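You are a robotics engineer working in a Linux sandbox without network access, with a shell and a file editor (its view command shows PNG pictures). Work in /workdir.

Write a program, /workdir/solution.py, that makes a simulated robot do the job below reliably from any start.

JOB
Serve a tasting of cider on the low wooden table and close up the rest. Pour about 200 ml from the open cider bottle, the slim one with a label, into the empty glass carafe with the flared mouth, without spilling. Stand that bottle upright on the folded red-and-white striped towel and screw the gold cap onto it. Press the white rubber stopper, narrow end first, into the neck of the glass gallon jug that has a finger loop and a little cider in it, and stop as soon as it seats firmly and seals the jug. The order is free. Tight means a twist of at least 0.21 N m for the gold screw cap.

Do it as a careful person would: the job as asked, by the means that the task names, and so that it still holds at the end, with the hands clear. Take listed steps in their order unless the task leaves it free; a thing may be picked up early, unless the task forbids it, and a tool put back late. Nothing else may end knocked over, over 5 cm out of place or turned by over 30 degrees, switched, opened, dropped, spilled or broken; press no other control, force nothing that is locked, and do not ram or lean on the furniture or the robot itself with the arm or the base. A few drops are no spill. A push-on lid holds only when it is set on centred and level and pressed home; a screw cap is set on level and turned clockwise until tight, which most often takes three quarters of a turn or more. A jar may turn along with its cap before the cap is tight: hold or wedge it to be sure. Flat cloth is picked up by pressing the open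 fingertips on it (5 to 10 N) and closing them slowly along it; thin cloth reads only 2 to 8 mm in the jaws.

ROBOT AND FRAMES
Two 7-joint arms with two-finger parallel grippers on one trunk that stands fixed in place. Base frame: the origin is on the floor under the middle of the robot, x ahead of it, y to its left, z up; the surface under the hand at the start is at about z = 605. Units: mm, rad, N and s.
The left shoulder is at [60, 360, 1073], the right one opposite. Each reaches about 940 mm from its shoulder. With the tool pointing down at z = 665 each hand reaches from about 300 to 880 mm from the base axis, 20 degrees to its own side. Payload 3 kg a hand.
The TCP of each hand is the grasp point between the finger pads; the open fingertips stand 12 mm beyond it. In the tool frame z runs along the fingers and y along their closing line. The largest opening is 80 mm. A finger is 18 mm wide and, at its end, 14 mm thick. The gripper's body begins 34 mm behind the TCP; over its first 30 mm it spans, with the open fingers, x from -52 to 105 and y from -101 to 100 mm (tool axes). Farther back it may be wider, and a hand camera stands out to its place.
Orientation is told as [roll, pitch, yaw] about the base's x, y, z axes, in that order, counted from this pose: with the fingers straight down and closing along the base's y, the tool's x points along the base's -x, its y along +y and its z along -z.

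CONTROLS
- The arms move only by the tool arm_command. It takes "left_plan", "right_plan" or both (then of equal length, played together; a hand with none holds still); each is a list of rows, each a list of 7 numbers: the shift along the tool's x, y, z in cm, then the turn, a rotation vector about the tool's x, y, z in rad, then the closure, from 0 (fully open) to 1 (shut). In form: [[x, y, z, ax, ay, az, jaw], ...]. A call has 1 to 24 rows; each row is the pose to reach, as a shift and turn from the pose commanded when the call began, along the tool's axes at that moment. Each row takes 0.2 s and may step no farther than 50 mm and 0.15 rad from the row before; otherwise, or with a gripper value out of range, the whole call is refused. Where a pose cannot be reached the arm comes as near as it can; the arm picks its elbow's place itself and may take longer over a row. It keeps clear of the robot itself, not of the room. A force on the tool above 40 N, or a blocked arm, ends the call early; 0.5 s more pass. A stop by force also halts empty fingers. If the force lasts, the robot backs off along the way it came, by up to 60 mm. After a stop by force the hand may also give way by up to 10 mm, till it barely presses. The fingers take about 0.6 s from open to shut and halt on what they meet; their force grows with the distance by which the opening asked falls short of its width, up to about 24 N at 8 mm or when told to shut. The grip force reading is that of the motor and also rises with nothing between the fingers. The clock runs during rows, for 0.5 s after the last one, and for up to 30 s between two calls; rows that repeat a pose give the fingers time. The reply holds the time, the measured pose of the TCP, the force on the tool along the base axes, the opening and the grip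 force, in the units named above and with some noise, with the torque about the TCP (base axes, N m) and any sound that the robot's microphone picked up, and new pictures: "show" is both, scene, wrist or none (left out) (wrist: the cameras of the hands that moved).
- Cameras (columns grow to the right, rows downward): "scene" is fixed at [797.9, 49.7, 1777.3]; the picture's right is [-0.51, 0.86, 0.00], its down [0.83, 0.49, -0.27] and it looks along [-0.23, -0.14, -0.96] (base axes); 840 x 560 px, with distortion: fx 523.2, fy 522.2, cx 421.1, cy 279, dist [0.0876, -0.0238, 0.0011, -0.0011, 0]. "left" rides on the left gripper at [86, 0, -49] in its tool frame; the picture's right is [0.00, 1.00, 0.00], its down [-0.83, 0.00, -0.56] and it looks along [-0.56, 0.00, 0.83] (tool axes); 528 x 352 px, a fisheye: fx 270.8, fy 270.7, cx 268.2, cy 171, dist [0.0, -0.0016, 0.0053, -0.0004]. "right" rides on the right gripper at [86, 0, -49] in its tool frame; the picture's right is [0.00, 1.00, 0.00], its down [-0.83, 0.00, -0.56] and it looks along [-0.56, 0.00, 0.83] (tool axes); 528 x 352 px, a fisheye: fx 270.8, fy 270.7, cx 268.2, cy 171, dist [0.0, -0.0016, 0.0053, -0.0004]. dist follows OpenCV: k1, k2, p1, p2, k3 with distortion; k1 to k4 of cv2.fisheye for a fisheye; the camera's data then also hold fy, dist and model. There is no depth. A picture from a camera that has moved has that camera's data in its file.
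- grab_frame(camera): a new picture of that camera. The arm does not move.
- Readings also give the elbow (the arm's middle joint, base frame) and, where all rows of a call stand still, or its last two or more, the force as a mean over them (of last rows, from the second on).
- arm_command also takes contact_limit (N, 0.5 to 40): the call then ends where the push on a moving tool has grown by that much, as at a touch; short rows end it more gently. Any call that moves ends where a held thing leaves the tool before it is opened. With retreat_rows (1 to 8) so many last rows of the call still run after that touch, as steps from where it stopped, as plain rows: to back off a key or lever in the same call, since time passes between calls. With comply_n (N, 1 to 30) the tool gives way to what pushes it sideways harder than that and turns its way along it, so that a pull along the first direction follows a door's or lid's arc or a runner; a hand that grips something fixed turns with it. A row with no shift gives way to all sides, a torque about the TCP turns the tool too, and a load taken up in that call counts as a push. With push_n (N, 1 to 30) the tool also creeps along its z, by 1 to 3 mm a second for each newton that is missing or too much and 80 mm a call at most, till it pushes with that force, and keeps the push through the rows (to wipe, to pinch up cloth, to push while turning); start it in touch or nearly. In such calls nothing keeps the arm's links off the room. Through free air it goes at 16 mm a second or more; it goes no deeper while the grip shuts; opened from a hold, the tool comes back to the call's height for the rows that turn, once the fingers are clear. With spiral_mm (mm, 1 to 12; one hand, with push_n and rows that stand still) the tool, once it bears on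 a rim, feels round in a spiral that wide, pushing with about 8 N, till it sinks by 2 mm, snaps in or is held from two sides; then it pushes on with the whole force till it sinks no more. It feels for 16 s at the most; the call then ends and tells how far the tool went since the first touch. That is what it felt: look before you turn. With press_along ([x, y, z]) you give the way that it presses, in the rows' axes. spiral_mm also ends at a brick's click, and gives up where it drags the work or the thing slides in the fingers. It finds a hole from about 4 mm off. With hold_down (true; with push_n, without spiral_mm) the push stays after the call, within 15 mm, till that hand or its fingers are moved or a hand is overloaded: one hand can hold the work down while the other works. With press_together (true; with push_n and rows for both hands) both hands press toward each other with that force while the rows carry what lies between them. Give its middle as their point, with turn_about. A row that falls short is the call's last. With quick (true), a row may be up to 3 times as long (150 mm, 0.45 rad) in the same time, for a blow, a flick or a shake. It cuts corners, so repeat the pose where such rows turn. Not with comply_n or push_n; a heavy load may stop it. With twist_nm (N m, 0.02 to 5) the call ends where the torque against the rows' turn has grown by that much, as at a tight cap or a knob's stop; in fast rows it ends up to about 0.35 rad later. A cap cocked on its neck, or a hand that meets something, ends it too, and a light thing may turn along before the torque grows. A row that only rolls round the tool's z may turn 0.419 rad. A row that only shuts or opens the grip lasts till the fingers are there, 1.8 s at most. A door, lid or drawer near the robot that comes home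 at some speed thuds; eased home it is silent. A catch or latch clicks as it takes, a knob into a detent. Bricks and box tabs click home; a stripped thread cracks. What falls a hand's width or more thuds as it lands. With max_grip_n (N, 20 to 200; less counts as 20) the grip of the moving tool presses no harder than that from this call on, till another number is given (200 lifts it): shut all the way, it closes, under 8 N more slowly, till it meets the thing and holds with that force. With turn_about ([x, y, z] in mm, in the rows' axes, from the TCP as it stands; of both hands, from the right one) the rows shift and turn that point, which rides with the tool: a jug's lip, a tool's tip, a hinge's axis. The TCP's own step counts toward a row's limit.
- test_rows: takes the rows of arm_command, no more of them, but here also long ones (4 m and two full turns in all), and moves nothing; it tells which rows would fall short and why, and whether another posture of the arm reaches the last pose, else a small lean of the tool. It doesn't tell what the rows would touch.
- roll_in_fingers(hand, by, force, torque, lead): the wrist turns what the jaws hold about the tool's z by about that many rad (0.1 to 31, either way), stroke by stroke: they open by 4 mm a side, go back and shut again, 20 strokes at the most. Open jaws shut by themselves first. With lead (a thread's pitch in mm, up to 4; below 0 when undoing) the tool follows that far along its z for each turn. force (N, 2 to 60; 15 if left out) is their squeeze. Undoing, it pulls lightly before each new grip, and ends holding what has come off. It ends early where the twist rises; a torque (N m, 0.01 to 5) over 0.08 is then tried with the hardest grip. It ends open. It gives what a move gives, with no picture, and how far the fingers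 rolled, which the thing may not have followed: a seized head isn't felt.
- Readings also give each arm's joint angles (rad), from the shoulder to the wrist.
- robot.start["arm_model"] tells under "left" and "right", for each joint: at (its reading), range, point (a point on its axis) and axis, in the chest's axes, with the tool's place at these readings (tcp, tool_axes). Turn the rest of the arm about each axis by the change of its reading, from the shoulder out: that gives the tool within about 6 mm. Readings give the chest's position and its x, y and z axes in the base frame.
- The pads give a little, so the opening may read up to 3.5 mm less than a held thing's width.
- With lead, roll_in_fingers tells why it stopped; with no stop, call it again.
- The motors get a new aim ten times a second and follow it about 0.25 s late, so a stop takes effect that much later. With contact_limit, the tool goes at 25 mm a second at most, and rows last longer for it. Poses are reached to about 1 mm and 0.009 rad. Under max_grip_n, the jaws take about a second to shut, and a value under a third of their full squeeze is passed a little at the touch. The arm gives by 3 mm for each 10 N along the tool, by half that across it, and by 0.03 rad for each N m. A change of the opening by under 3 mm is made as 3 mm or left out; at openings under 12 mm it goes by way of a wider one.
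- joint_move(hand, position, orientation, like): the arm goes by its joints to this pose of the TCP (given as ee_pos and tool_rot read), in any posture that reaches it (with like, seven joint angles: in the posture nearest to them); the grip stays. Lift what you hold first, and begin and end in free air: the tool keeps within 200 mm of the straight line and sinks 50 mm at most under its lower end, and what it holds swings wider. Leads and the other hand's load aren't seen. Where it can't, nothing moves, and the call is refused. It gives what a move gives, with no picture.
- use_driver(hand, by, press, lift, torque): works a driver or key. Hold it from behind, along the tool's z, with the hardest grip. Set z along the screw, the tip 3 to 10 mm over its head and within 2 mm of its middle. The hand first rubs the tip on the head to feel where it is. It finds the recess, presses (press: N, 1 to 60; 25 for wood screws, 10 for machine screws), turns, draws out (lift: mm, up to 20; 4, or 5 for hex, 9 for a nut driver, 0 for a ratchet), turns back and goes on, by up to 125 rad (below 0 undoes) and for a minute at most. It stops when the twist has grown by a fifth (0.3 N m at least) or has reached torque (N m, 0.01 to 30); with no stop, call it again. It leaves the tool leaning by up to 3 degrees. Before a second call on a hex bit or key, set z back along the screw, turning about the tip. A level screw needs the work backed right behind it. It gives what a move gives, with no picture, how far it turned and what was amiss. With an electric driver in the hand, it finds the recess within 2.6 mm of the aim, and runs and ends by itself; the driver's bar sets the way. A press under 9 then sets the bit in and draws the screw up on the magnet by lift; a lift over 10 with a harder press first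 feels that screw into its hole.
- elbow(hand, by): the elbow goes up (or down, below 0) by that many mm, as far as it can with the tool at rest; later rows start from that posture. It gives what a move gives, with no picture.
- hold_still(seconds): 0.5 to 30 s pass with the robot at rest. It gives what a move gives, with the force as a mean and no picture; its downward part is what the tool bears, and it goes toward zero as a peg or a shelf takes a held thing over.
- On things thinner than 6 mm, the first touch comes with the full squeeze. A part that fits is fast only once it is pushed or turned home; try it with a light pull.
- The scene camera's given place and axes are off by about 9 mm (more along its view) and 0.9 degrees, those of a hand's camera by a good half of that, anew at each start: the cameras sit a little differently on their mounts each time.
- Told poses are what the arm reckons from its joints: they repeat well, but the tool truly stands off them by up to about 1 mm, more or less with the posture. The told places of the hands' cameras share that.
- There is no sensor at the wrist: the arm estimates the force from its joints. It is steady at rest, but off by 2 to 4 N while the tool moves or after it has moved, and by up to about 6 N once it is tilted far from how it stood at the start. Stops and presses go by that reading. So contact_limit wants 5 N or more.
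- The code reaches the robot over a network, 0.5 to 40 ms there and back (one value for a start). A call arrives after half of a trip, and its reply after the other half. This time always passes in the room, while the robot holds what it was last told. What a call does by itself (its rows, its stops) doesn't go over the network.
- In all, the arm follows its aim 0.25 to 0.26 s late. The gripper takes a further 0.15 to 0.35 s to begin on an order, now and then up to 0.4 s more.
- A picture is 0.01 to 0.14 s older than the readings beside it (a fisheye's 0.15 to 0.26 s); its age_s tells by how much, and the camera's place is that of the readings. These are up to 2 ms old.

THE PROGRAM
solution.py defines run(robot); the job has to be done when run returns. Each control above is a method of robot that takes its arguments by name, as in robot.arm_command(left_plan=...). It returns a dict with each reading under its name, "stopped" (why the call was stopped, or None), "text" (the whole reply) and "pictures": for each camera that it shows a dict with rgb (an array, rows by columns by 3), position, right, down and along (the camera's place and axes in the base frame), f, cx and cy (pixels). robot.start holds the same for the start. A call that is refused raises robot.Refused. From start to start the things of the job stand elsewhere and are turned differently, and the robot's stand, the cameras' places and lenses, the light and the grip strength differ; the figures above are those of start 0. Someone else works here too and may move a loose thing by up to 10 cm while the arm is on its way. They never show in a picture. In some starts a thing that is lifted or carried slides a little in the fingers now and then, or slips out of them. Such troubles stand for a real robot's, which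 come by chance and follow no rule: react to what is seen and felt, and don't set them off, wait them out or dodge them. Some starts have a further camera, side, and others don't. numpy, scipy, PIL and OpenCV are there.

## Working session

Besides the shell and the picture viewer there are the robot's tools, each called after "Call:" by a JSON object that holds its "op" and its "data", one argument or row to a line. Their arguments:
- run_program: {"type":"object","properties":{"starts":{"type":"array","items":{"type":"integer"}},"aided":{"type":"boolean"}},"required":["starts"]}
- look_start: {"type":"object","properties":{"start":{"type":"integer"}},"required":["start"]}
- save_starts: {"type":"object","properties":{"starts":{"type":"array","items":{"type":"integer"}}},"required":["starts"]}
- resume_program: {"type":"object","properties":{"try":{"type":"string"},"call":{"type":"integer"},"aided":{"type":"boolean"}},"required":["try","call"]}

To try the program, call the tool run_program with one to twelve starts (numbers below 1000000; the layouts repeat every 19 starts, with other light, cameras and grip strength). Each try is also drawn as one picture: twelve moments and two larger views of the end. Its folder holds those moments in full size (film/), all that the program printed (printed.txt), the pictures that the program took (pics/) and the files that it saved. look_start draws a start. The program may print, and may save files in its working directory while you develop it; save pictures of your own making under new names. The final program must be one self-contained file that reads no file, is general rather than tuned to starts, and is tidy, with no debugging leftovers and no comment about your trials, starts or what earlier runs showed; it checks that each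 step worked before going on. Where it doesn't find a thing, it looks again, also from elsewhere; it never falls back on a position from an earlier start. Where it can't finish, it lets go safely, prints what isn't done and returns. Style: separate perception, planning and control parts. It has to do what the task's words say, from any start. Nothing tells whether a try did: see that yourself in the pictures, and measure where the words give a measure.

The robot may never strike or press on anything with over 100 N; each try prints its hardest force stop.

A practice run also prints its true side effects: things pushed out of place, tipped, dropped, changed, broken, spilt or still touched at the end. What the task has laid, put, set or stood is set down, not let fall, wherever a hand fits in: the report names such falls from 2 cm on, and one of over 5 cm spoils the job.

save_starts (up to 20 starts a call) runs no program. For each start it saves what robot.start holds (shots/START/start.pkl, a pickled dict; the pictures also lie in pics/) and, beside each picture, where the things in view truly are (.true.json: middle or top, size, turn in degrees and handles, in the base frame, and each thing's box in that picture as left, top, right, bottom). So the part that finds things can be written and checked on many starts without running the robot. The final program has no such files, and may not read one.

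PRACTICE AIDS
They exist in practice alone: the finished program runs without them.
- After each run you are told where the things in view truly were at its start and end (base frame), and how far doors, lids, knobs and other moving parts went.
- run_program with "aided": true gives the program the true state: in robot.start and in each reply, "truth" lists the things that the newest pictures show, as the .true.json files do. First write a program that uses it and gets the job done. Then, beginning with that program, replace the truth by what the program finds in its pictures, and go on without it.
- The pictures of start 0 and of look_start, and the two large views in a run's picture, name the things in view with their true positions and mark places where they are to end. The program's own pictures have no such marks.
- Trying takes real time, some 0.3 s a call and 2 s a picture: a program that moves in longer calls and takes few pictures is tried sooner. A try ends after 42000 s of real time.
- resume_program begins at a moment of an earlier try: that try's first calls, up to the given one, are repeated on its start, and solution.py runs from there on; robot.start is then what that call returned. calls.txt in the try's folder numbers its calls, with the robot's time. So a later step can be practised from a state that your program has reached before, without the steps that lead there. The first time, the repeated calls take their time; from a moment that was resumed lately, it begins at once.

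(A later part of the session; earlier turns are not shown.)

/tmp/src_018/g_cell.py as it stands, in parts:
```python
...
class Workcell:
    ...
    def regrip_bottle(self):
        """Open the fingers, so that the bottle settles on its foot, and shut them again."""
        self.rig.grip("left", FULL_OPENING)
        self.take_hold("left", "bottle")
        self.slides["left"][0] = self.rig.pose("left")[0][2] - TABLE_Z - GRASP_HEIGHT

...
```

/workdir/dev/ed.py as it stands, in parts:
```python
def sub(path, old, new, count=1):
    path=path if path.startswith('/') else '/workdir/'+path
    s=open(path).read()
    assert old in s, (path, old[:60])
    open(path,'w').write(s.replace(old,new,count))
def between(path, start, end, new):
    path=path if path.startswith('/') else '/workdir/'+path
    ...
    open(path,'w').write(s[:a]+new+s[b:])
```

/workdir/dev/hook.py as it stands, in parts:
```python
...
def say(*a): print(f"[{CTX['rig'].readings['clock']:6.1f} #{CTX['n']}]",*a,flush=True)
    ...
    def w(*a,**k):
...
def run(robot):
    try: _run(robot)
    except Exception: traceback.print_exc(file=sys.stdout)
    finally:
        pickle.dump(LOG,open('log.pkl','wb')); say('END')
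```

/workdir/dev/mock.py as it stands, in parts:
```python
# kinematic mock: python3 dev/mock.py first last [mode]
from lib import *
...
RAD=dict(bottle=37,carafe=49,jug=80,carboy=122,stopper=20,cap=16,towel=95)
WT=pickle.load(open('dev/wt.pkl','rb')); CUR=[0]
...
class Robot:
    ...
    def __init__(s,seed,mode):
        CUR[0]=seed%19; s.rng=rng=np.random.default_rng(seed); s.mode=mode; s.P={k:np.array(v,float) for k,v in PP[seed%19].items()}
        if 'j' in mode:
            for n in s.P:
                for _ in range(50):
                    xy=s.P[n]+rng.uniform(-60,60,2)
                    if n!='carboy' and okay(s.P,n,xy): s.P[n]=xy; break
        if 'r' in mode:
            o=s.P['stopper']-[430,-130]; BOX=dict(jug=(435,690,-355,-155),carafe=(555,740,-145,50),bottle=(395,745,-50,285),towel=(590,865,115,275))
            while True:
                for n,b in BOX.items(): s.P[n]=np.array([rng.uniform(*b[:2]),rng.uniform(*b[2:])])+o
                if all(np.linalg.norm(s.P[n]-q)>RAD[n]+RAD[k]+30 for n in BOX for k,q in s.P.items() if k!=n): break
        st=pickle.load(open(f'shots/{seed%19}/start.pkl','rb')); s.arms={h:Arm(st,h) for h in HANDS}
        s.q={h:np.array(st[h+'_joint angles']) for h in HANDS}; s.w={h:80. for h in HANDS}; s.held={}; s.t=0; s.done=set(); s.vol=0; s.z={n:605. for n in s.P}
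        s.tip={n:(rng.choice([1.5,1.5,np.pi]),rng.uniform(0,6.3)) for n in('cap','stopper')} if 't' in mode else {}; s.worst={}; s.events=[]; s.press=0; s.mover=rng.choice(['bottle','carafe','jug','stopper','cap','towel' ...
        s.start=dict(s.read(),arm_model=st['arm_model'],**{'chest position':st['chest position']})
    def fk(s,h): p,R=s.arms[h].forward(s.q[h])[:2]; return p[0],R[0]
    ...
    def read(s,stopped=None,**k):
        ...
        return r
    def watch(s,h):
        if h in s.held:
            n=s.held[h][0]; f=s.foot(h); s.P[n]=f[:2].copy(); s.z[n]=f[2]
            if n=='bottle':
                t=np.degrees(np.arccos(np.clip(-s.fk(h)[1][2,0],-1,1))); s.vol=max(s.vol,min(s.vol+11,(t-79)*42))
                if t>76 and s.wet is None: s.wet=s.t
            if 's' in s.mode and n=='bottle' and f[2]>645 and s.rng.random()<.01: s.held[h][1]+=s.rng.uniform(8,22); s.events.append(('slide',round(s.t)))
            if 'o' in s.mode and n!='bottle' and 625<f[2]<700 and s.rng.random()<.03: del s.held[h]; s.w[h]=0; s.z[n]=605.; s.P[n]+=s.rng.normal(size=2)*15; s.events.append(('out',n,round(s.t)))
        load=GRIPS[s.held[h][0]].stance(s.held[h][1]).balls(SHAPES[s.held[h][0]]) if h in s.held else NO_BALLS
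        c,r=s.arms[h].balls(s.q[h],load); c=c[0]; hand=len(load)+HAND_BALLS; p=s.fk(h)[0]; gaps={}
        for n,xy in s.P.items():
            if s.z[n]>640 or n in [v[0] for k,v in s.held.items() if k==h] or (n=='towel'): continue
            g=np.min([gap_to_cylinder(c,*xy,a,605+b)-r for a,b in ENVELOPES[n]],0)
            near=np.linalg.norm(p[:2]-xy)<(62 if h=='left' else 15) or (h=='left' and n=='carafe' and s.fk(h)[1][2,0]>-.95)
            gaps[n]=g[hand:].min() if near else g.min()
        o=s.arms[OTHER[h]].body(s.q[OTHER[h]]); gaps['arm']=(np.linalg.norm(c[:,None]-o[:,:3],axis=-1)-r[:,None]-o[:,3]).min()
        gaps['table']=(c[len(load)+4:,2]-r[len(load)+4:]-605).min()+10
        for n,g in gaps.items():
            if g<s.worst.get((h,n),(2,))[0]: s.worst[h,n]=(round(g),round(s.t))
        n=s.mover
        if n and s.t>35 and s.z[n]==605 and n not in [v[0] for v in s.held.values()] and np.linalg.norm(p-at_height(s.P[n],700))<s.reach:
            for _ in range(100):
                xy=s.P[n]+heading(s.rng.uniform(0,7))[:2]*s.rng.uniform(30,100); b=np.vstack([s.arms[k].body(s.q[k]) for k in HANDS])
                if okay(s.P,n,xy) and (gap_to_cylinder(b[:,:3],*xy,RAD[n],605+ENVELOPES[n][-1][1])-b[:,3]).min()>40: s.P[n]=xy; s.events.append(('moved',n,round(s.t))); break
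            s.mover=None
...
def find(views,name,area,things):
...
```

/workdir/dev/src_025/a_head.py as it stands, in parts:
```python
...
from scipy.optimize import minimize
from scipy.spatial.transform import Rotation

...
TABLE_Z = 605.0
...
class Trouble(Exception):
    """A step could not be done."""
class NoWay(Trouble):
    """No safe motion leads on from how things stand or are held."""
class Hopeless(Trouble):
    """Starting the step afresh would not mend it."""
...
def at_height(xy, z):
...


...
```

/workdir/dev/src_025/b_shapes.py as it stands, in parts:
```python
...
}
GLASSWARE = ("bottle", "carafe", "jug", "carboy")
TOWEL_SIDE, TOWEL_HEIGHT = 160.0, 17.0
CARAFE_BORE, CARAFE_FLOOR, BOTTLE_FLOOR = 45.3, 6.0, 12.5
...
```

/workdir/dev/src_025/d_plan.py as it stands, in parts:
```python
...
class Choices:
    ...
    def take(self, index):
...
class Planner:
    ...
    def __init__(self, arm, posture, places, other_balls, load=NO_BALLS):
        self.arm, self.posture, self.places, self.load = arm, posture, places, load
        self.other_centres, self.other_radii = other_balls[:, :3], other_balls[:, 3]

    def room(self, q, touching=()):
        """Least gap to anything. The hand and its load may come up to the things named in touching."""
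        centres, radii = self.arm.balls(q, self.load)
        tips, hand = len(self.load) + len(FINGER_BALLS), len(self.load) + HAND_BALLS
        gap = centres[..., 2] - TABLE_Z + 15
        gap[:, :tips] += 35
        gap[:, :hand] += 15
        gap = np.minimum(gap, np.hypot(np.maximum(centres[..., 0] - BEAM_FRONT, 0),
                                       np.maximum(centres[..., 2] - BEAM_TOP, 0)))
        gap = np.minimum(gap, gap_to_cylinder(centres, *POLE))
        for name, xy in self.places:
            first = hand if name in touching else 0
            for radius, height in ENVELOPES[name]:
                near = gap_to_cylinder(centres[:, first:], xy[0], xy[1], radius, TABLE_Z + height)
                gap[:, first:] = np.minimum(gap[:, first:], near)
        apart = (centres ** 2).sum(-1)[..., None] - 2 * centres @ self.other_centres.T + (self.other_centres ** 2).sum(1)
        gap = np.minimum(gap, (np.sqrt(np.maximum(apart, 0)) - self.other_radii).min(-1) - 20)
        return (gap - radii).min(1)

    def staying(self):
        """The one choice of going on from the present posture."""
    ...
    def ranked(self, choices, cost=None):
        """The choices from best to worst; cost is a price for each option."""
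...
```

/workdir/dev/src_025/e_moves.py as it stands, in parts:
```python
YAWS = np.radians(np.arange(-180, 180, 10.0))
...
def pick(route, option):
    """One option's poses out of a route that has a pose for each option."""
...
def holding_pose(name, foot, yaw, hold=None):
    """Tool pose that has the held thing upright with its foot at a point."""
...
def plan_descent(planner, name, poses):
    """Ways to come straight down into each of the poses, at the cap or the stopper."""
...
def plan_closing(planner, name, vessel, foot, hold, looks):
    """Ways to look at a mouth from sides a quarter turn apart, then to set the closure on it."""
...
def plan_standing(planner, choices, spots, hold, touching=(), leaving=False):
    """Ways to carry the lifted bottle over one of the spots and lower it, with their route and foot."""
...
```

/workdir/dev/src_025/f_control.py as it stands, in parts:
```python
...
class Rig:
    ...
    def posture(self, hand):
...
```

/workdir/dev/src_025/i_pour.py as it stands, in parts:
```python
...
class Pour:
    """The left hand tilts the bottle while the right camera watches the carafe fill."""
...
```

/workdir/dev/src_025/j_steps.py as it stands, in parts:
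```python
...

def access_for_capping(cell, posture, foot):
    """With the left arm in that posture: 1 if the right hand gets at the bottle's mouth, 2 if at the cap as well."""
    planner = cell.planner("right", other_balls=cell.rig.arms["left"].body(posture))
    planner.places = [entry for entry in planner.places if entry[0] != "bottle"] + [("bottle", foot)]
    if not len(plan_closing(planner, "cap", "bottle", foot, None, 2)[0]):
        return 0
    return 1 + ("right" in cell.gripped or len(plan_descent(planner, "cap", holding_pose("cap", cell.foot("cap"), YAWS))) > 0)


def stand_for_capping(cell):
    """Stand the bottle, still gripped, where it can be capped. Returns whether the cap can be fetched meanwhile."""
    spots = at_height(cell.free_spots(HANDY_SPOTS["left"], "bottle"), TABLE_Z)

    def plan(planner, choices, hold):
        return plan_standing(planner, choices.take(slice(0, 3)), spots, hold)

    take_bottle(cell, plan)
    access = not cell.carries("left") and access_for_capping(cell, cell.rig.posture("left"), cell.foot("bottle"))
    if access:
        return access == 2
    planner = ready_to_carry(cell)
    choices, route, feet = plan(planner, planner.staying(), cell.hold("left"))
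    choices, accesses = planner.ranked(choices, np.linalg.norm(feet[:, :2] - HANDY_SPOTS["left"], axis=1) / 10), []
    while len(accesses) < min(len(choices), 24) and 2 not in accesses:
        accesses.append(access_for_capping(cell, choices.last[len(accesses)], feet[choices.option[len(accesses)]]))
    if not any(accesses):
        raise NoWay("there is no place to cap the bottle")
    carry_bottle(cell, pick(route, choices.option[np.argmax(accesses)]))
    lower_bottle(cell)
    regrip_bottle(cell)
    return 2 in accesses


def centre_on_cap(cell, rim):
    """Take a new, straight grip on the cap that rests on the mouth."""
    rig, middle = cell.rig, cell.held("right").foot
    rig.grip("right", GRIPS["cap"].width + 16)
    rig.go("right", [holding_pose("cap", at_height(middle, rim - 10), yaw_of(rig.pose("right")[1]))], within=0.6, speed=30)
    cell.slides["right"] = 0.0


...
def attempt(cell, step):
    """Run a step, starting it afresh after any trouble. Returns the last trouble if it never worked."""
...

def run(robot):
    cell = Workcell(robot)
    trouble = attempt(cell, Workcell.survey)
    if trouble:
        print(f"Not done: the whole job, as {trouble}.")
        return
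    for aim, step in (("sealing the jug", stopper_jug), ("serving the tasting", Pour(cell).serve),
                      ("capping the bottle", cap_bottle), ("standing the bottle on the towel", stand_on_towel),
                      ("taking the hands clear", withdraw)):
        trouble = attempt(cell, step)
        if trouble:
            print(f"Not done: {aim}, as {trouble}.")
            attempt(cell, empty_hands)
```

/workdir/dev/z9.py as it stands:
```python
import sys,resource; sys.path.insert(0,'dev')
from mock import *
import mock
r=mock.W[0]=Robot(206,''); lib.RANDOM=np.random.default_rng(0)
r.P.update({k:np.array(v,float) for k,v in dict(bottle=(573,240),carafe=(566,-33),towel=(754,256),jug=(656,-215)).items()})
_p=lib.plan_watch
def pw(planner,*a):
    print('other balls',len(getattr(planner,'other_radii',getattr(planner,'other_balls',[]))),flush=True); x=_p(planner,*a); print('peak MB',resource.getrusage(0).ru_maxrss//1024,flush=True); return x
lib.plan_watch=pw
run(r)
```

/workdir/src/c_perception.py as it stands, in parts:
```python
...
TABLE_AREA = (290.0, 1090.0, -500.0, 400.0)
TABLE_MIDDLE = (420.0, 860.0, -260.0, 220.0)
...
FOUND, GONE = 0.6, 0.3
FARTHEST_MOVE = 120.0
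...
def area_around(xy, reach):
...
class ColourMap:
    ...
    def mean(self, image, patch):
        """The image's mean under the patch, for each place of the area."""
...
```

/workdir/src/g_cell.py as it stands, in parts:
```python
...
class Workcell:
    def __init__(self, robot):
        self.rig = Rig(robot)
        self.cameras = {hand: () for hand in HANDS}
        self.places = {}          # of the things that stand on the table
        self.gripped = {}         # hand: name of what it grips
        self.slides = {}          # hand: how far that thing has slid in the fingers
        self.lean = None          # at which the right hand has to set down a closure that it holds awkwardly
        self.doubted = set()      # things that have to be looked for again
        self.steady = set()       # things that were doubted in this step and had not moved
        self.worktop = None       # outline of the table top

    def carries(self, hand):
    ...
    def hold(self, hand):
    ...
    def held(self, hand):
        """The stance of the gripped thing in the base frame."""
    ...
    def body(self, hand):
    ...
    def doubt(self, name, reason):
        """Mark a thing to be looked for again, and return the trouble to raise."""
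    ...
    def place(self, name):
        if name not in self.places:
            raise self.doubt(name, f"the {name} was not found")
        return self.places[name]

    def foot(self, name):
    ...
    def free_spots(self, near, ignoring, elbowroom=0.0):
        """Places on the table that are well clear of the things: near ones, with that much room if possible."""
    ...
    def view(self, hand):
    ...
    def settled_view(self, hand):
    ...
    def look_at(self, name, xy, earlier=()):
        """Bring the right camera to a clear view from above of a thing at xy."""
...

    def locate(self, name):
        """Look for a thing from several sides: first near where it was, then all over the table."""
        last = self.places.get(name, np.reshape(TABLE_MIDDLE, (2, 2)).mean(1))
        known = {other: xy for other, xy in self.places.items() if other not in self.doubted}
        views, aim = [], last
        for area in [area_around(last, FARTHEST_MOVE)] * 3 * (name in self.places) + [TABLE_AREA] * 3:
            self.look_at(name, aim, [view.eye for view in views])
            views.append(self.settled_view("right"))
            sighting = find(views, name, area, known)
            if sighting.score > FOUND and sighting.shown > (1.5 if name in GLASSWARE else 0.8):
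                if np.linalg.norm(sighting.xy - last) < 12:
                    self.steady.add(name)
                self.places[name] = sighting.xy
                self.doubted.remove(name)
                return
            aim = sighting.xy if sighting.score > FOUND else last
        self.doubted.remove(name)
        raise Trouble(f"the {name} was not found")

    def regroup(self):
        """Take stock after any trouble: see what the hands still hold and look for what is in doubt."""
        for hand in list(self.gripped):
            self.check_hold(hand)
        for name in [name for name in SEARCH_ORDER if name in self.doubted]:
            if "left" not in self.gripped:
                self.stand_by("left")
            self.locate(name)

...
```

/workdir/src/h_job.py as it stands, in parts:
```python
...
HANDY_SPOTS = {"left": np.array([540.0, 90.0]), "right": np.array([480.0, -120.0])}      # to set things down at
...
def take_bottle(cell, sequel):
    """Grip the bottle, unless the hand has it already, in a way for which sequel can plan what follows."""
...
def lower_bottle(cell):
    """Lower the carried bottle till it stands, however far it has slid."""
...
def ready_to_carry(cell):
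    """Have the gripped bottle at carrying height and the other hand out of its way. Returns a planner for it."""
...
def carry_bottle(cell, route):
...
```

```bash
cd /workdir && python3 - <<'E'
exec(open('/workdir/dev/ed.py').read())
sub('src/d_plan.py','''        self.arm, self.posture, self.places, self.load = arm, posture, places, load
        self.other_centres, self.other_radii = other_balls[:, :3], other_balls[:, 3]
''','''        self.arm, self.posture, self.places, self.other_balls, self.load = arm, posture, places, other_balls, load
''')
sub('src/d_plan.py','''        apart = (centres ** 2).sum(-1)[..., None] - 2 * centres @ self.other_centres.T + (self.other_centres ** 2).sum(1)
        gap = np.minimum(gap, (np.sqrt(np.maximum(apart, 0)) - self.other_radii).min(-1) - 20)
''','''        for others in np.array_split(self.other_balls, 1 + len(self.other_balls) // 64):
            apart = cdist(centres.reshape(-1, 3), others[:, :3]) - others[:, 3]
            gap = np.minimum(gap, apart.min(1).reshape(gap.shape) - 20)
''')
sub('src/a_head.py','from scipy.spatial.transform','from scipy.spatial.distance import cdist\nfrom scipy.spatial.transform')
# lost things
sub('src/g_cell.py','''        self.steady = set()       # things that were doubted in this step and had not moved
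''','''        self.steady = set()       # things that were doubted in this step and had not moved
        self.missed = []          # a name for each search that found nothing
''')
sub('src/g_cell.py','''        if name not in self.places:
            raise self.doubt(name, f"the {name} was not found")
        return self.places[name]
''','''        if name in self.places:
            return self.places[name]
        if self.missed.count(name) > 1:
            raise Hopeless(f"the {name} is nowhere to be seen on the table")
        raise self.doubt(name, f"the {name} was not found")
''')
between('src/g_cell.py','    def locate(self, name):','    def regroup(self):','''    def locate(self, name):
        """Look for a thing from several sides: first near where it was, then all over the table."""
        last = self.places.get(name, np.reshape(TABLE_MIDDLE, (2, 2)).mean(1))
        known = {other: xy for other, xy in self.places.items() if other not in self.doubted}
        views, aim = [], last
        for area in [area_around(last, FARTHEST_MOVE)] * 2 * (name in self.places) + [TABLE_AREA] * 3:
            self.look_at(name, aim, [view.eye for view in views])
            views.append(self.settled_view("right"))
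            sighting = find(views, name, area, known)
            if sighting.score > FOUND and sighting.shown > (1.5 if name in GLASSWARE else 0.8):
                if np.linalg.norm(sighting.xy - last) < 12:
                    self.steady.add(name)
                self.places[name] = sighting.xy
                self.doubted.remove(name)
                return
            aim = sighting.xy if sighting.score > FOUND else last
        self.doubted.remove(name)
        self.missed.append(name)
        if name in CLOSURES:
            self.places.pop(name, None)
        raise Trouble(f"the {name} was not found")

''')
sub('src/b_shapes.py','GLASSWARE = ("bottle", "carafe", "jug", "carboy")\n','GLASSWARE, CLOSURES = ("bottle", "carafe", "jug", "carboy"), ("stopper", "cap")\n')
between('src/j_steps.py','def access_for_capping','def centre_on_cap','''def access_for_capping(cell, posture, foot):
    """How well the right hand gets at the mouth of the bottle and at the cap, with the left arm in that posture.

    0 if the mouth is out of reach, 1 if both are within reach, and else the more the farther off the cap lies.
    """
    planner = cell.planner("right", other_balls=cell.rig.arms["left"].body(posture))
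    planner.places = [entry for entry in planner.places if entry[0] != "bottle"] + [("bottle", foot)]
    if not len(plan_closing(planner, "cap", "bottle", foot, None, 2)[0]):
        return 0.0
    if "right" in cell.gripped or len(plan_descent(planner, "cap", holding_pose("cap", cell.foot("cap"), YAWS))):
        return 1.0
    return min(np.linalg.norm(cell.foot("cap") - foot) / 500, 0.9)


def stand_for_capping(cell):
    """Stand the bottle, still gripped, where it can be capped. Returns whether the cap can be fetched meanwhile."""
    spots = at_height(cell.free_spots(HANDY_SPOTS["left"], "bottle"), TABLE_Z)

    def plan(planner, choices, hold):
        return plan_standing(planner, choices.take(slice(0, 3)), spots, hold)

    take_bottle(cell, plan)
    if not cell.carries("left") and access_for_capping(cell, cell.rig.posture("left"), cell.foot("bottle")) == 1:
        return True
    planner = ready_to_carry(cell)
    choices, route, feet = plan(planner, planner.staying(), cell.hold("left"))
    choices, accesses = planner.ranked(choices, np.linalg.norm(feet[:, :2] - HANDY_SPOTS["left"], axis=1) / 10), []
    while len(accesses) < min(len(choices), 40) and 1 not in accesses:
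        accesses.append(access_for_capping(cell, choices.last[len(accesses)], feet[choices.option[len(accesses)]]))
    if not any(accesses):
        raise NoWay("there is no place to cap the bottle")
    carry_bottle(cell, pick(route, choices.option[np.argmax(accesses)]))
    lower_bottle(cell)
    regrip_bottle(cell)
    return 1 in accesses


''')
s=open('src/j_steps.py').read(); i=s.index('def run(robot):')
s=s[:i]+'''def run(robot):
    cell = Workcell(robot)
    trouble = attempt(cell, Workcell.survey)
    if trouble:
        print(f"Not done: the whole job, as {trouble}.")
        return
    agenda = [("sealing the jug", stopper_jug), ("serving the tasting", Pour(cell).serve),
              ("capping the bottle", cap_bottle), ("standing the bottle on the towel", stand_on_towel),
              ("taking the hands clear", withdraw)]
    while agenda:
        aim, step = agenda.pop(0)
        trouble = attempt(cell, step)
        if not trouble:
            continue
        attempt(cell, empty_hands)
        if step is stopper_jug and len(agenda) > 1 and not isinstance(trouble, Hopeless):
            print("Sealing the jug is put off till the bottle is out of the way.")
            agenda.insert(-1, (aim, step))
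        else:
            print(f"Not done: {aim}, as {trouble}.")
'''
open('src/j_steps.py','w').write(s)
sub('dev/mock.py',"""            if 'o' in s.mode and n!='bottle' and""","""            if 'd' in s.mode and h in s.held and n==s.dropper and f[2]>880:
                s.dropper=None; del s.held[h]; s.w[h]=0; s.z[n]=605.
                while True:
                    xy=f[:2]+s.rng.normal(size=2)*110
                    if cv2.pointPolygonTest(WT[CUR[0]],tuple(xy),True)>5 and all(np.linalg.norm(xy-q)>RAD[n]+RAD[k]+2 for k,q in s.P.items() if k!=n and s.z[k]<700): break
                s.P[n]=xy; s.events.append(('drop',n,xy.round().tolist(),min((round(np.linalg.norm(xy-q)-RAD[k]-RAD[n]),k) for k,q in s.P.items() if k in GLASSWARE)))
                t=s.rng.choice([1.5,1.5,1.5,np.pi,0] if n=='stopper' else [0,np.pi,np.pi,1.5])
                if t: s.tip[n]=(t,s.rng.uniform(0,6.3))
            if 'o' in s.mode and h in s.held and n!='bottle' and""")
sub('dev/mock.py',"s.wet=None\n","s.wet=None; s.dropper=('cap','stopper')[seed%2]\n")
sub('dev/mock.py',"""    def watch(s,h):
""","""    def watch(s,h):
""")
sub('dev/hook.py',"say('END')","say('END peak MB',__import__('resource').getrusage(0).ru_maxrss//1024)")
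E
./mk.sh; (OMP_NUM_THREADS=1 timeout 300 python3 dev/z9.py 2>&1 | tail -3); time dev/mk2.sh 0 36 rd 330
```

```text
built
other balls 648
peak MB 187
The carafe holds about 187 ml.
0 OK  t 489 wet 336 cpu 35 [('drop', 'cap', [594.0, -55.0], (21, 'carafe')), ('cap', 101), ('cap', 7)]  >the cap slipped out of the fingers.x1
1 OK  t 368 wet 138 cpu 14 [('drop', 'stopper', [399.0, -215.0], (122, 'jug')), ('stopper', 7)]  >the stopper slipped out of the fingers.x1
2 OK  t 402 wet 251 cpu 16 [('drop', 'cap', [455.0, 32.0], (102, 'bottle')), ('cap', 7)]  >the cap slipped out of the fingers.x1
3 OK  t 331 wet 142 cpu 10 [('drop', 'stopper', [405.0, -26.0], (155, 'carafe'))]  >the stopper slipped out of the fingers.x1
4 OK  t 456 wet 302 cpu 19 [('drop', 'cap', [572.0, -7.0], (85, 'bottle')), ('cap', 101), ('cap', 7)]  >the cap slipped out of the fingers.x1
5 OK  t 420 wet 142 cpu 17 [('drop', 'stopper', [353.0, -188.0], (35, 'jug')), ('stopper', 86), ('stopper', 20)]  >the stopper slipped out of the fingers.x1
6 OK  t 576 wet 420 cpu 31 [('drop', 'cap', [591.0, 170.0], (23, 'bottle')), ('cap', 114), ('cap', 7)]  >the cap slipped out of the fingers.x1 >the right arm has no free way to its work.x2
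7 OK  t 324 wet 139 cpu 9 [('drop', 'stopper', [394.0, -123.0], (54, 'bottle'))]  >the stopper slipped out of the fingers.x1
8 OK  t 426 wet 272 cpu 15 [('drop', 'cap', [410.0, -138.0], (91, 'jug')), ('cap', 15)]  >the cap slipped out of the fingers.x1
9 OK  t 390 wet 141 cpu 12 [('drop', 'stopper', [537.0, -186.0], (78, 'jug')), ('stopper', 22)]  >the stopper slipped out of the fingers.x1
10 OK  t 324 wet 172 cpu 11 [('drop', 'cap', [401.0, -4.0], (155, 'bottle'))]  >the cap slipped out of the fingers.x1
11 BAD t 358 wet 137 cpu 17 [('drop', 'stopper', [363.0, -75.0], (89, 'jug')), ('stopper', 0)]  >the stopper did not stay in place.x1 >the stopper was not felt in the neck.x1 >the right arm has no free way to its work.x6 Sealing the jug is put off till the bottle is out of the way.x1 >the right arm has no free way to its work.x8
12 OK  t 413 wet 256 cpu 15 [('drop', 'cap', [388.0, 85.0], (105, 'bottle')), ('cap', 7)]  >the cap slipped out of the fingers.x1
13 OK  t 351 wet 142 cpu 12 [('drop', 'stopper', [550.0, -45.0], (47, 'carafe'))]  >the stopper slipped out of the fingers.x1
14 OK  t 463 wet 305 cpu 18 [('drop', 'cap', [354.0, 20.0], (163, 'bottle')), ('cap', 101), ('cap', 7)]  >the cap slipped out of the fingers.x1
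15 OK  t 343 wet 140 cpu 11 [('drop', 'stopper', [506.0, 29.0], (79, 'carafe'))]  >the stopper slipped out of the fingers.x1
16 OK  t 345 wet 190 cpu 13 [('drop', 'cap', [485.0, 37.0], (67, 'bottle'))]  >the cap slipped out of the fingers.x1
17 OK  t 438 wet 141 cpu 16 [('drop', 'stopper', [528.0, -128.0], (34, 'carafe')), ('stopper', 101), ('stopper', 12)]  >the stopper slipped out of the fingers.x1
18 OK  t 334 wet 175 cpu 11 [('drop', 'cap', [344.0, 28.0], (157, 'carafe'))]  >the cap slipped out of the fingers.x1
19 BAD t 282 wet 138 cpu 17 [('drop', 'stopper', [568.0, -104.0], (7, 'jug'))]  >the stopper slipped out of the fingers.x1 >the right arm has no free way to its work.x7 Sealing the jug is put off till the bottle is out of the way.x1 >the right arm has no free way to its work.x8 Not done: sealing the jug, as the right arm has no 
20 OK  t 328 wet 174 cpu 10 [('drop', 'cap', [372.0, 43.0], (155, 'bottle'))]  >the cap slipped out of the fingers.x1
21 BAD t 294 wet 141 cpu 17 [('drop', 'stopper', [563.0, -192.0], (19, 'jug'))]  >the stopper slipped out of the fingers.x1 >the right arm has no free way to its work.x7 Sealing the jug is put off till the bottle is out of the way.x1 >the right arm has no free way to its work.x8 Not done: sealing the jug, as the right arm has no
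22 OK  t 466 wet 304 cpu 18 [('drop', 'cap', [375.0, 80.0], (139, 'bottle')), ('cap', 101), ('cap', 7)]  >the cap slipped out of the fingers.x1
23 OK  t 440 wet 138 cpu 17 [('drop', 'stopper', [440.0, -278.0], (46, 'jug')), ('stopper', 101), ('stopper', 7)]  >the stopper slipped out of the fingers.x1
24 OK  t 465 wet 312 cpu 18 [('drop', 'cap', [507.0, -46.0], (51, 'carafe')), ('cap', 101), ('cap', 7)]  >the cap slipped out of the fingers.x1
25 OK  t 382 wet 144 cpu 14 [('drop', 'stopper', [379.0, -126.0], (144, 'jug')), ('stopper', 7)]  >the stopper slipped out of the fingers.x1
26 BAD t 587 wet 433 cpu 132 [('drop', 'cap', [444.0, -103.0], (21, 'jug'))]  >the cap slipped out of the fingers.x1 >the right arm has no free way to its work.x7 Not done: capping the bottle, as the right arm has no free way to its work.x1
27 BAD t 81 wet 0 cpu 10 [('drop', 'stopper', [567.0, -246.0], (14, 'jug'))]  >the stopper slipped out of the fingers.x1 >the right arm has no free way to its work.x7 Sealing the jug is put off till the bottle is out of the way.x1 >there is no way to take the bottle.x8 Not done: serving the tasting, as there is no way to take th
28 OK  t 476 wet 322 cpu 18 [('drop', 'cap', [413.0, 42.0], (100, 'bottle')), ('cap', 101), ('cap', 7)]  >the cap slipped out of the fingers.x1
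29 OK  t 318 wet 142 cpu 10 [('drop', 'stopper', [381.0, -16.0], (147, 'bottle'))]  >the stopper slipped out of the fingers.x1
30 OK  t 451 wet 299 cpu 18 [('drop', 'cap', [458.0, -30.0], (88, 'carafe')), ('cap', 101), ('cap', 20)]  >the cap slipped out of the fingers.x1
31 OK  t 395 wet 142 cpu 12 [('drop', 'stopper', [393.0, -176.0], (80, 'jug')), ('stopper', 20)]  >the stopper slipped out of the fingers.x1
32 OK  t 471 wet 317 cpu 21 [('drop', 'cap', [329.0, -73.0], (222, 'jug')), ('cap', 101), ('cap', 7)]  >the cap slipped out of the fingers.x1
33 OK  t 314 wet 139 cpu 7 [('drop', 'stopper', [355.0, -68.0], (195, 'jug'))]  >the stopper slipped out of the fingers.x1
34 BAD t 589 wet 435 cpu 126 [('drop', 'cap', [638.0, -129.0], (24, 'jug'))]  >the cap slipped out of the fingers.x1 >the right arm has no free way to its work.x7 Not done: capping the bottle, as the right arm has no free way to its work.x1
35 OK  t 395 wet 144 cpu 12 [('drop', 'stopper', [468.0, -313.0], (84, 'jug')), ('stopper', 15)]  >the stopper slipped out of the fingers.x1
real	8m9.536s
user	12m33.199s
sys	0m3.139s
```

```bash
cd /workdir; cat dev/z2.py; OMP_NUM_THREADS=1 timeout 280 python3 dev/z2.py 11 rd 2>&1 | cut -c1-190 | head -40 > /tmp/a.txt & OMP_NUM_THREADS=1 timeout 280 python3 dev/z2.py 27 rd 2>&1 | cut -c1-190 | head -60 > /tmp/b.txt; wait; cat /tmp/a.txt; echo; uniq /tmp/b.txt | tail -32
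```

```text
from mock import *
import mock
seed,mode=int(sys.argv[1]),sys.argv[2]
r=W[0]=Robot(seed,mode)
_e=Workcell.enter
def e(self,planner,hand,choices,cost=None):
    f=sys._getframe(1).f_code.co_name
    print(round(r.t),f,hand,len(choices),len(set(choices.option)),'room here',planner.room(planner.posture[None]).round(),'tcp',self.rig.pose(hand)[0].round(),{k:v.round().tolist() for k,v in self.places.items() if k in('stopper','cap')})
    return _e(self,planner,hand,choices,cost)
Workcell.enter=e
print({k:v.round().tolist() for k,v in r.P.items()})
run(r)
{'carboy': [921.0, -119.0], 'jug': [419.0, -255.0], 'carafe': [617.0, -139.0], 'bottle': [398.0, 261.0], 'towel': [561.0, 136.0], 'stopper': [381.0, -130.0], 'cap': [402.0, 29.0]}
49 stand_by left 23 1 room here [266.] tcp [ 400.  480. 1150.] {'stopper': [381.0, -130.0], 'cap': [402.0, 29.0]}
52 inspect_closure right 43 11 room here [247.] tcp [ 400. -480. 1150.] {'stopper': [381.0, -130.0], 'cap': [402.0, 29.0]}
66 grip_awkward_closure right 35 9 room here [85.] tcp [ 381. -130. 1000.] {'stopper': [381.0, -130.0], 'cap': [402.0, 29.0]}
80 put_closure_down right 62 13 room here [83.] tcp [ 381. -130. 1000.] {'cap': [402.0, 29.0]}
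96 inspect_closure right 259 76 room here [105.] tcp [ 470.  -50. 1000.] {'cap': [402.0, 29.0], 'stopper': [470.0, -50.0]}
Starting afresh: the stopper did not stay in place.
103 look_at right 440 128 room here [125.] tcp [ 470.  -50. 1000.] {'cap': [402.0, 29.0], 'stopper': [470.0, -50.0]}
106 inspect_closure right 182 53 room here [126.] tcp [ 285.   17. 1000.] {'cap': [402.0, 29.0], 'stopper': [363.0, -75.0]}
129 find_rim right 99 20 room here [117.] tcp [ 363.  -75. 1000.] {'cap': [402.0, 29.0]}
Starting afresh: the stopper was not felt in the neck.
161 look_at right 390 118 room here [56.] tcp [ 419. -255. 1000.] {'cap': [402.0, 29.0]}
171 inspect_closure right 0 0 room here [139.] tcp [ 443.  -20. 1000.] {'cap': [402.0, 29.0], 'stopper': [419.0, -255.0]}
Starting afresh: the right arm has no free way to its work.
171 inspect_closure right 0 0 room here [139.] tcp [ 443.  -20. 1000.] {'cap': [402.0, 29.0], 'stopper': [419.0, -255.0]}
Starting afresh: the right arm has no free way to its work.
171 inspect_closure right 0 0 room here [139.] tcp [ 443.  -20. 1000.] {'cap': [402.0, 29.0], 'stopper': [419.0, -255.0]}
Starting afresh: the right arm has no free way to its work.
171 inspect_closure right 0 0 room here [139.] tcp [ 443.  -20. 1000.] {'cap': [402.0, 29.0], 'stopper': [419.0, -255.0]}
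Starting afresh: the right arm has no free way to its work.
171 inspect_closure right 0 0 room here [139.] tcp [ 443.  -20. 1000.] {'cap': [402.0, 29.0], 'stopper': [419.0, -255.0]}
Starting afresh: the right arm has no free way to its work.
171 inspect_closure right 0 0 room here [139.] tcp [ 443.  -20. 1000.] {'cap': [402.0, 29.0], 'stopper': [419.0, -255.0]}
Starting afresh: the right arm has no free way to its work.
Sealing the jug is put off till the bottle is out of the way.
171 stand_by right 22 1 room here [139.] tcp [ 443.  -20. 1000.] {'cap': [402.0, 29.0], 'stopper': [419.0, -255.0]}
176 take_bottle left 24 24 room here [250.] tcp [ 557.  345. 1124.] {'cap': [402.0, 29.0], 'stopper': [419.0, -255.0]}
197 take_up_positions right 152 36 room here [197.] tcp [ 557. -345. 1124.] {'cap': [402.0, 29.0], 'stopper': [419.0, -255.0]}
The carafe holds about 187 ml.
246 stand_by right 24 1 room here [116.] tcp [ 577. -371. 1000.] {'cap': [402.0, 29.0], 'stopper': [419.0, -255.0]}
263 inspect_closure right 45 17 room here [197.] tcp [ 557. -345. 1124.] {'cap': [402.0, 29.0], 'stopper': [419.0, -255.0]}
284 find_rim right 120 22 room here [116.] tcp [ 402.   29. 1000.] {'stopper': [419.0, -255.0]}
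329 stand_by right 23 1 room here [24.] tcp [380. 130. 950.] {'stopper': [419.0, -255.0]}
354 stand_by left 22 1 room here [80.] tcp [ 593.  192. 1000.] {'stopper': [419.0, -255.0]}
358 inspect_closure right 0 0 room here [197.] tcp [ 557. -345. 1124.] {'stopper': [419.0, -255.0]}
Starting afresh: the right arm has no free way to its work.
358 inspect_closure right 0 0 room here [197.] tcp [ 557. -345. 1124.] {'stopper': [419.0, -255.0]}
Starting afresh: the right arm has no free way to its work.
358 inspect_closure right 0 0 room here [197.] tcp [ 557. -345. 1124.] {'stopper': [419.0, -255.0]}
Starting afresh: the right arm has no free way to its work.

80 inspect_closure right 0 0 room here [111.] tcp [ 513. -325. 1000.] {'cap': [500.0, 28.0], 'stopper': [567.0, -246.0]}
Starting afresh: the right arm has no free way to its work.
80 inspect_closure right 0 0 room here [111.] tcp [ 513. -325. 1000.] {'cap': [500.0, 28.0], 'stopper': [567.0, -246.0]}
Starting afresh: the right arm has no free way to its work.
80 inspect_closure right 0 0 room here [111.] tcp [ 513. -325. 1000.] {'cap': [500.0, 28.0], 'stopper': [567.0, -246.0]}
Starting afresh: the right arm has no free way to its work.
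80 inspect_closure right 0 0 room here [111.] tcp [ 513. -325. 1000.] {'cap': [500.0, 28.0], 'stopper': [567.0, -246.0]}
Starting afresh: the right arm has no free way to its work.
80 inspect_closure right 0 0 room here [111.] tcp [ 513. -325. 1000.] {'cap': [500.0, 28.0], 'stopper': [567.0, -246.0]}
Starting afresh: the right arm has no free way to its work.
80 inspect_closure right 0 0 room here [111.] tcp [ 513. -325. 1000.] {'cap': [500.0, 28.0], 'stopper': [567.0, -246.0]}
Starting afresh: the right arm has no free way to its work.
Sealing the jug is put off till the bottle is out of the way.
80 stand_by right 22 1 room here [111.] tcp [ 513. -325. 1000.] {'cap': [500.0, 28.0], 'stopper': [567.0, -246.0]}
Starting afresh: there is no way to take the bottle.
Not done: serving the tasting, as there is no way to take the bottle.
Starting afresh: there is no way to take the bottle.
Not done: capping the bottle, as there is no way to take the bottle.
Starting afresh: there is no way to take the bottle.
Not done: standing the bottle on the towel, as there is no way to take the bottle.
81 inspect_closure right 0 0 room here [206.] tcp [ 557. -345. 1124.] {'cap': [500.0, 28.0], 'stopper': [567.0, -246.0]}
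Starting afresh: the right arm has no free way to its work.
81 inspect_closure right 0 0 room here [206.] tcp [ 557. -345. 1124.] {'cap': [500.0, 28.0], 'stopper': [567.0, -246.0]}
Starting afresh: the right arm has no free way to its work.
81 inspect_closure right 0 0 room here [206.] tcp [ 557. -345. 1124.] {'cap': [500.0, 28.0], 'stopper': [567.0, -246.0]}
Starting afresh: the right arm has no free way to its work.
81 inspect_closure right 0 0 room here [206.] tcp [ 557. -345. 1124.] {'cap': [500.0, 28.0], 'stopper': [567.0, -246.0]}
Starting afresh: the right arm has no free way to its work.
81 inspect_closure right 0 0 room here [206.] tcp [ 557. -345. 1124.] {'cap': [500.0, 28.0], 'stopper': [567.0, -246.0]}
Starting afresh: the right arm has no free way to its work.
81 inspect_closure right 0 0 room here [206.] tcp [ 557. -345. 1124.] {'cap': [500.0, 28.0], 'stopper': [567.0, -246.0]}
Starting afresh: the right arm has no free way to its work.
```

```bash
cd /workdir && ls && cat mk.sh && wc -l src/* solution.py && ls dev | head -100
```

```text
__pycache__
dev
mk.sh
pics
runs
shots
solution.py
src
start0
#!/bin/bash
# ./mk.sh            final;  ./mk.sh hook dry   with dev parts appended
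cd /workdir
cat src/[a-z]_*.py > solution.py
for p in "$@"; do cat dev/$p.py >> solution.py; done
python3 -m py_compile solution.py && echo built
   105 src/a_head.py
   112 src/b_shapes.py
   473 src/c_perception.py
   246 src/d_plan.py
   137 src/e_moves.py
   120 src/f_control.py
   270 src/g_cell.py
   246 src/h_job.py
   129 src/i_pour.py
   186 src/j_steps.py
  2024 solution.py
  4048 total
P0.pkl
P0_old.pkl
P1.pkl
P1_old.pkl
acc.pkl
base.py
cal.pkl
calib.py
cam.py
capviews.pkl
det.pkl
det.py
dry.py
ed.py
exp1.py
exp2.py
exp3.py
exp4.py
exp5.py
exp6.py
exp_common.py
fing.pkl
fing.py
flow.npy
hook.py
kin.py
lib.py
m.png
m2.png
mk2.sh
mock.py
mont.py
own.pkl
plan0.py
runs
scene0.png
scene1.png
scene2.png
scene3.png
scene4.png
sheet.py
shots
side.pkl
solution_019.py
src_019
src_025
st.sh
stick.py
t1.py
t10.py
t11.py
t12.py
t13.py
t14.py
t15.py
t2.py
t3.py
t4.py
t5.py
t6.py
t7.py
t8.py
t9.py
tip.py
towel.pkl
u1.py
u2.py
u3.py
u4.py
u5.py
u5b.py
u6.py
u7.py
u8.py
u9.py
v1.py
v2.py
v3.py
v4.py
v5.py
v6.py
v7.py
v8.py
v9.py
w1.py
w2.py
wt.pkl
x1.py
x2.py
x3.py
x4.py
y1.py
y2.py
y3.py
y4.py
y5.py
y6.py
y7.py
y8.py
y9.py
```

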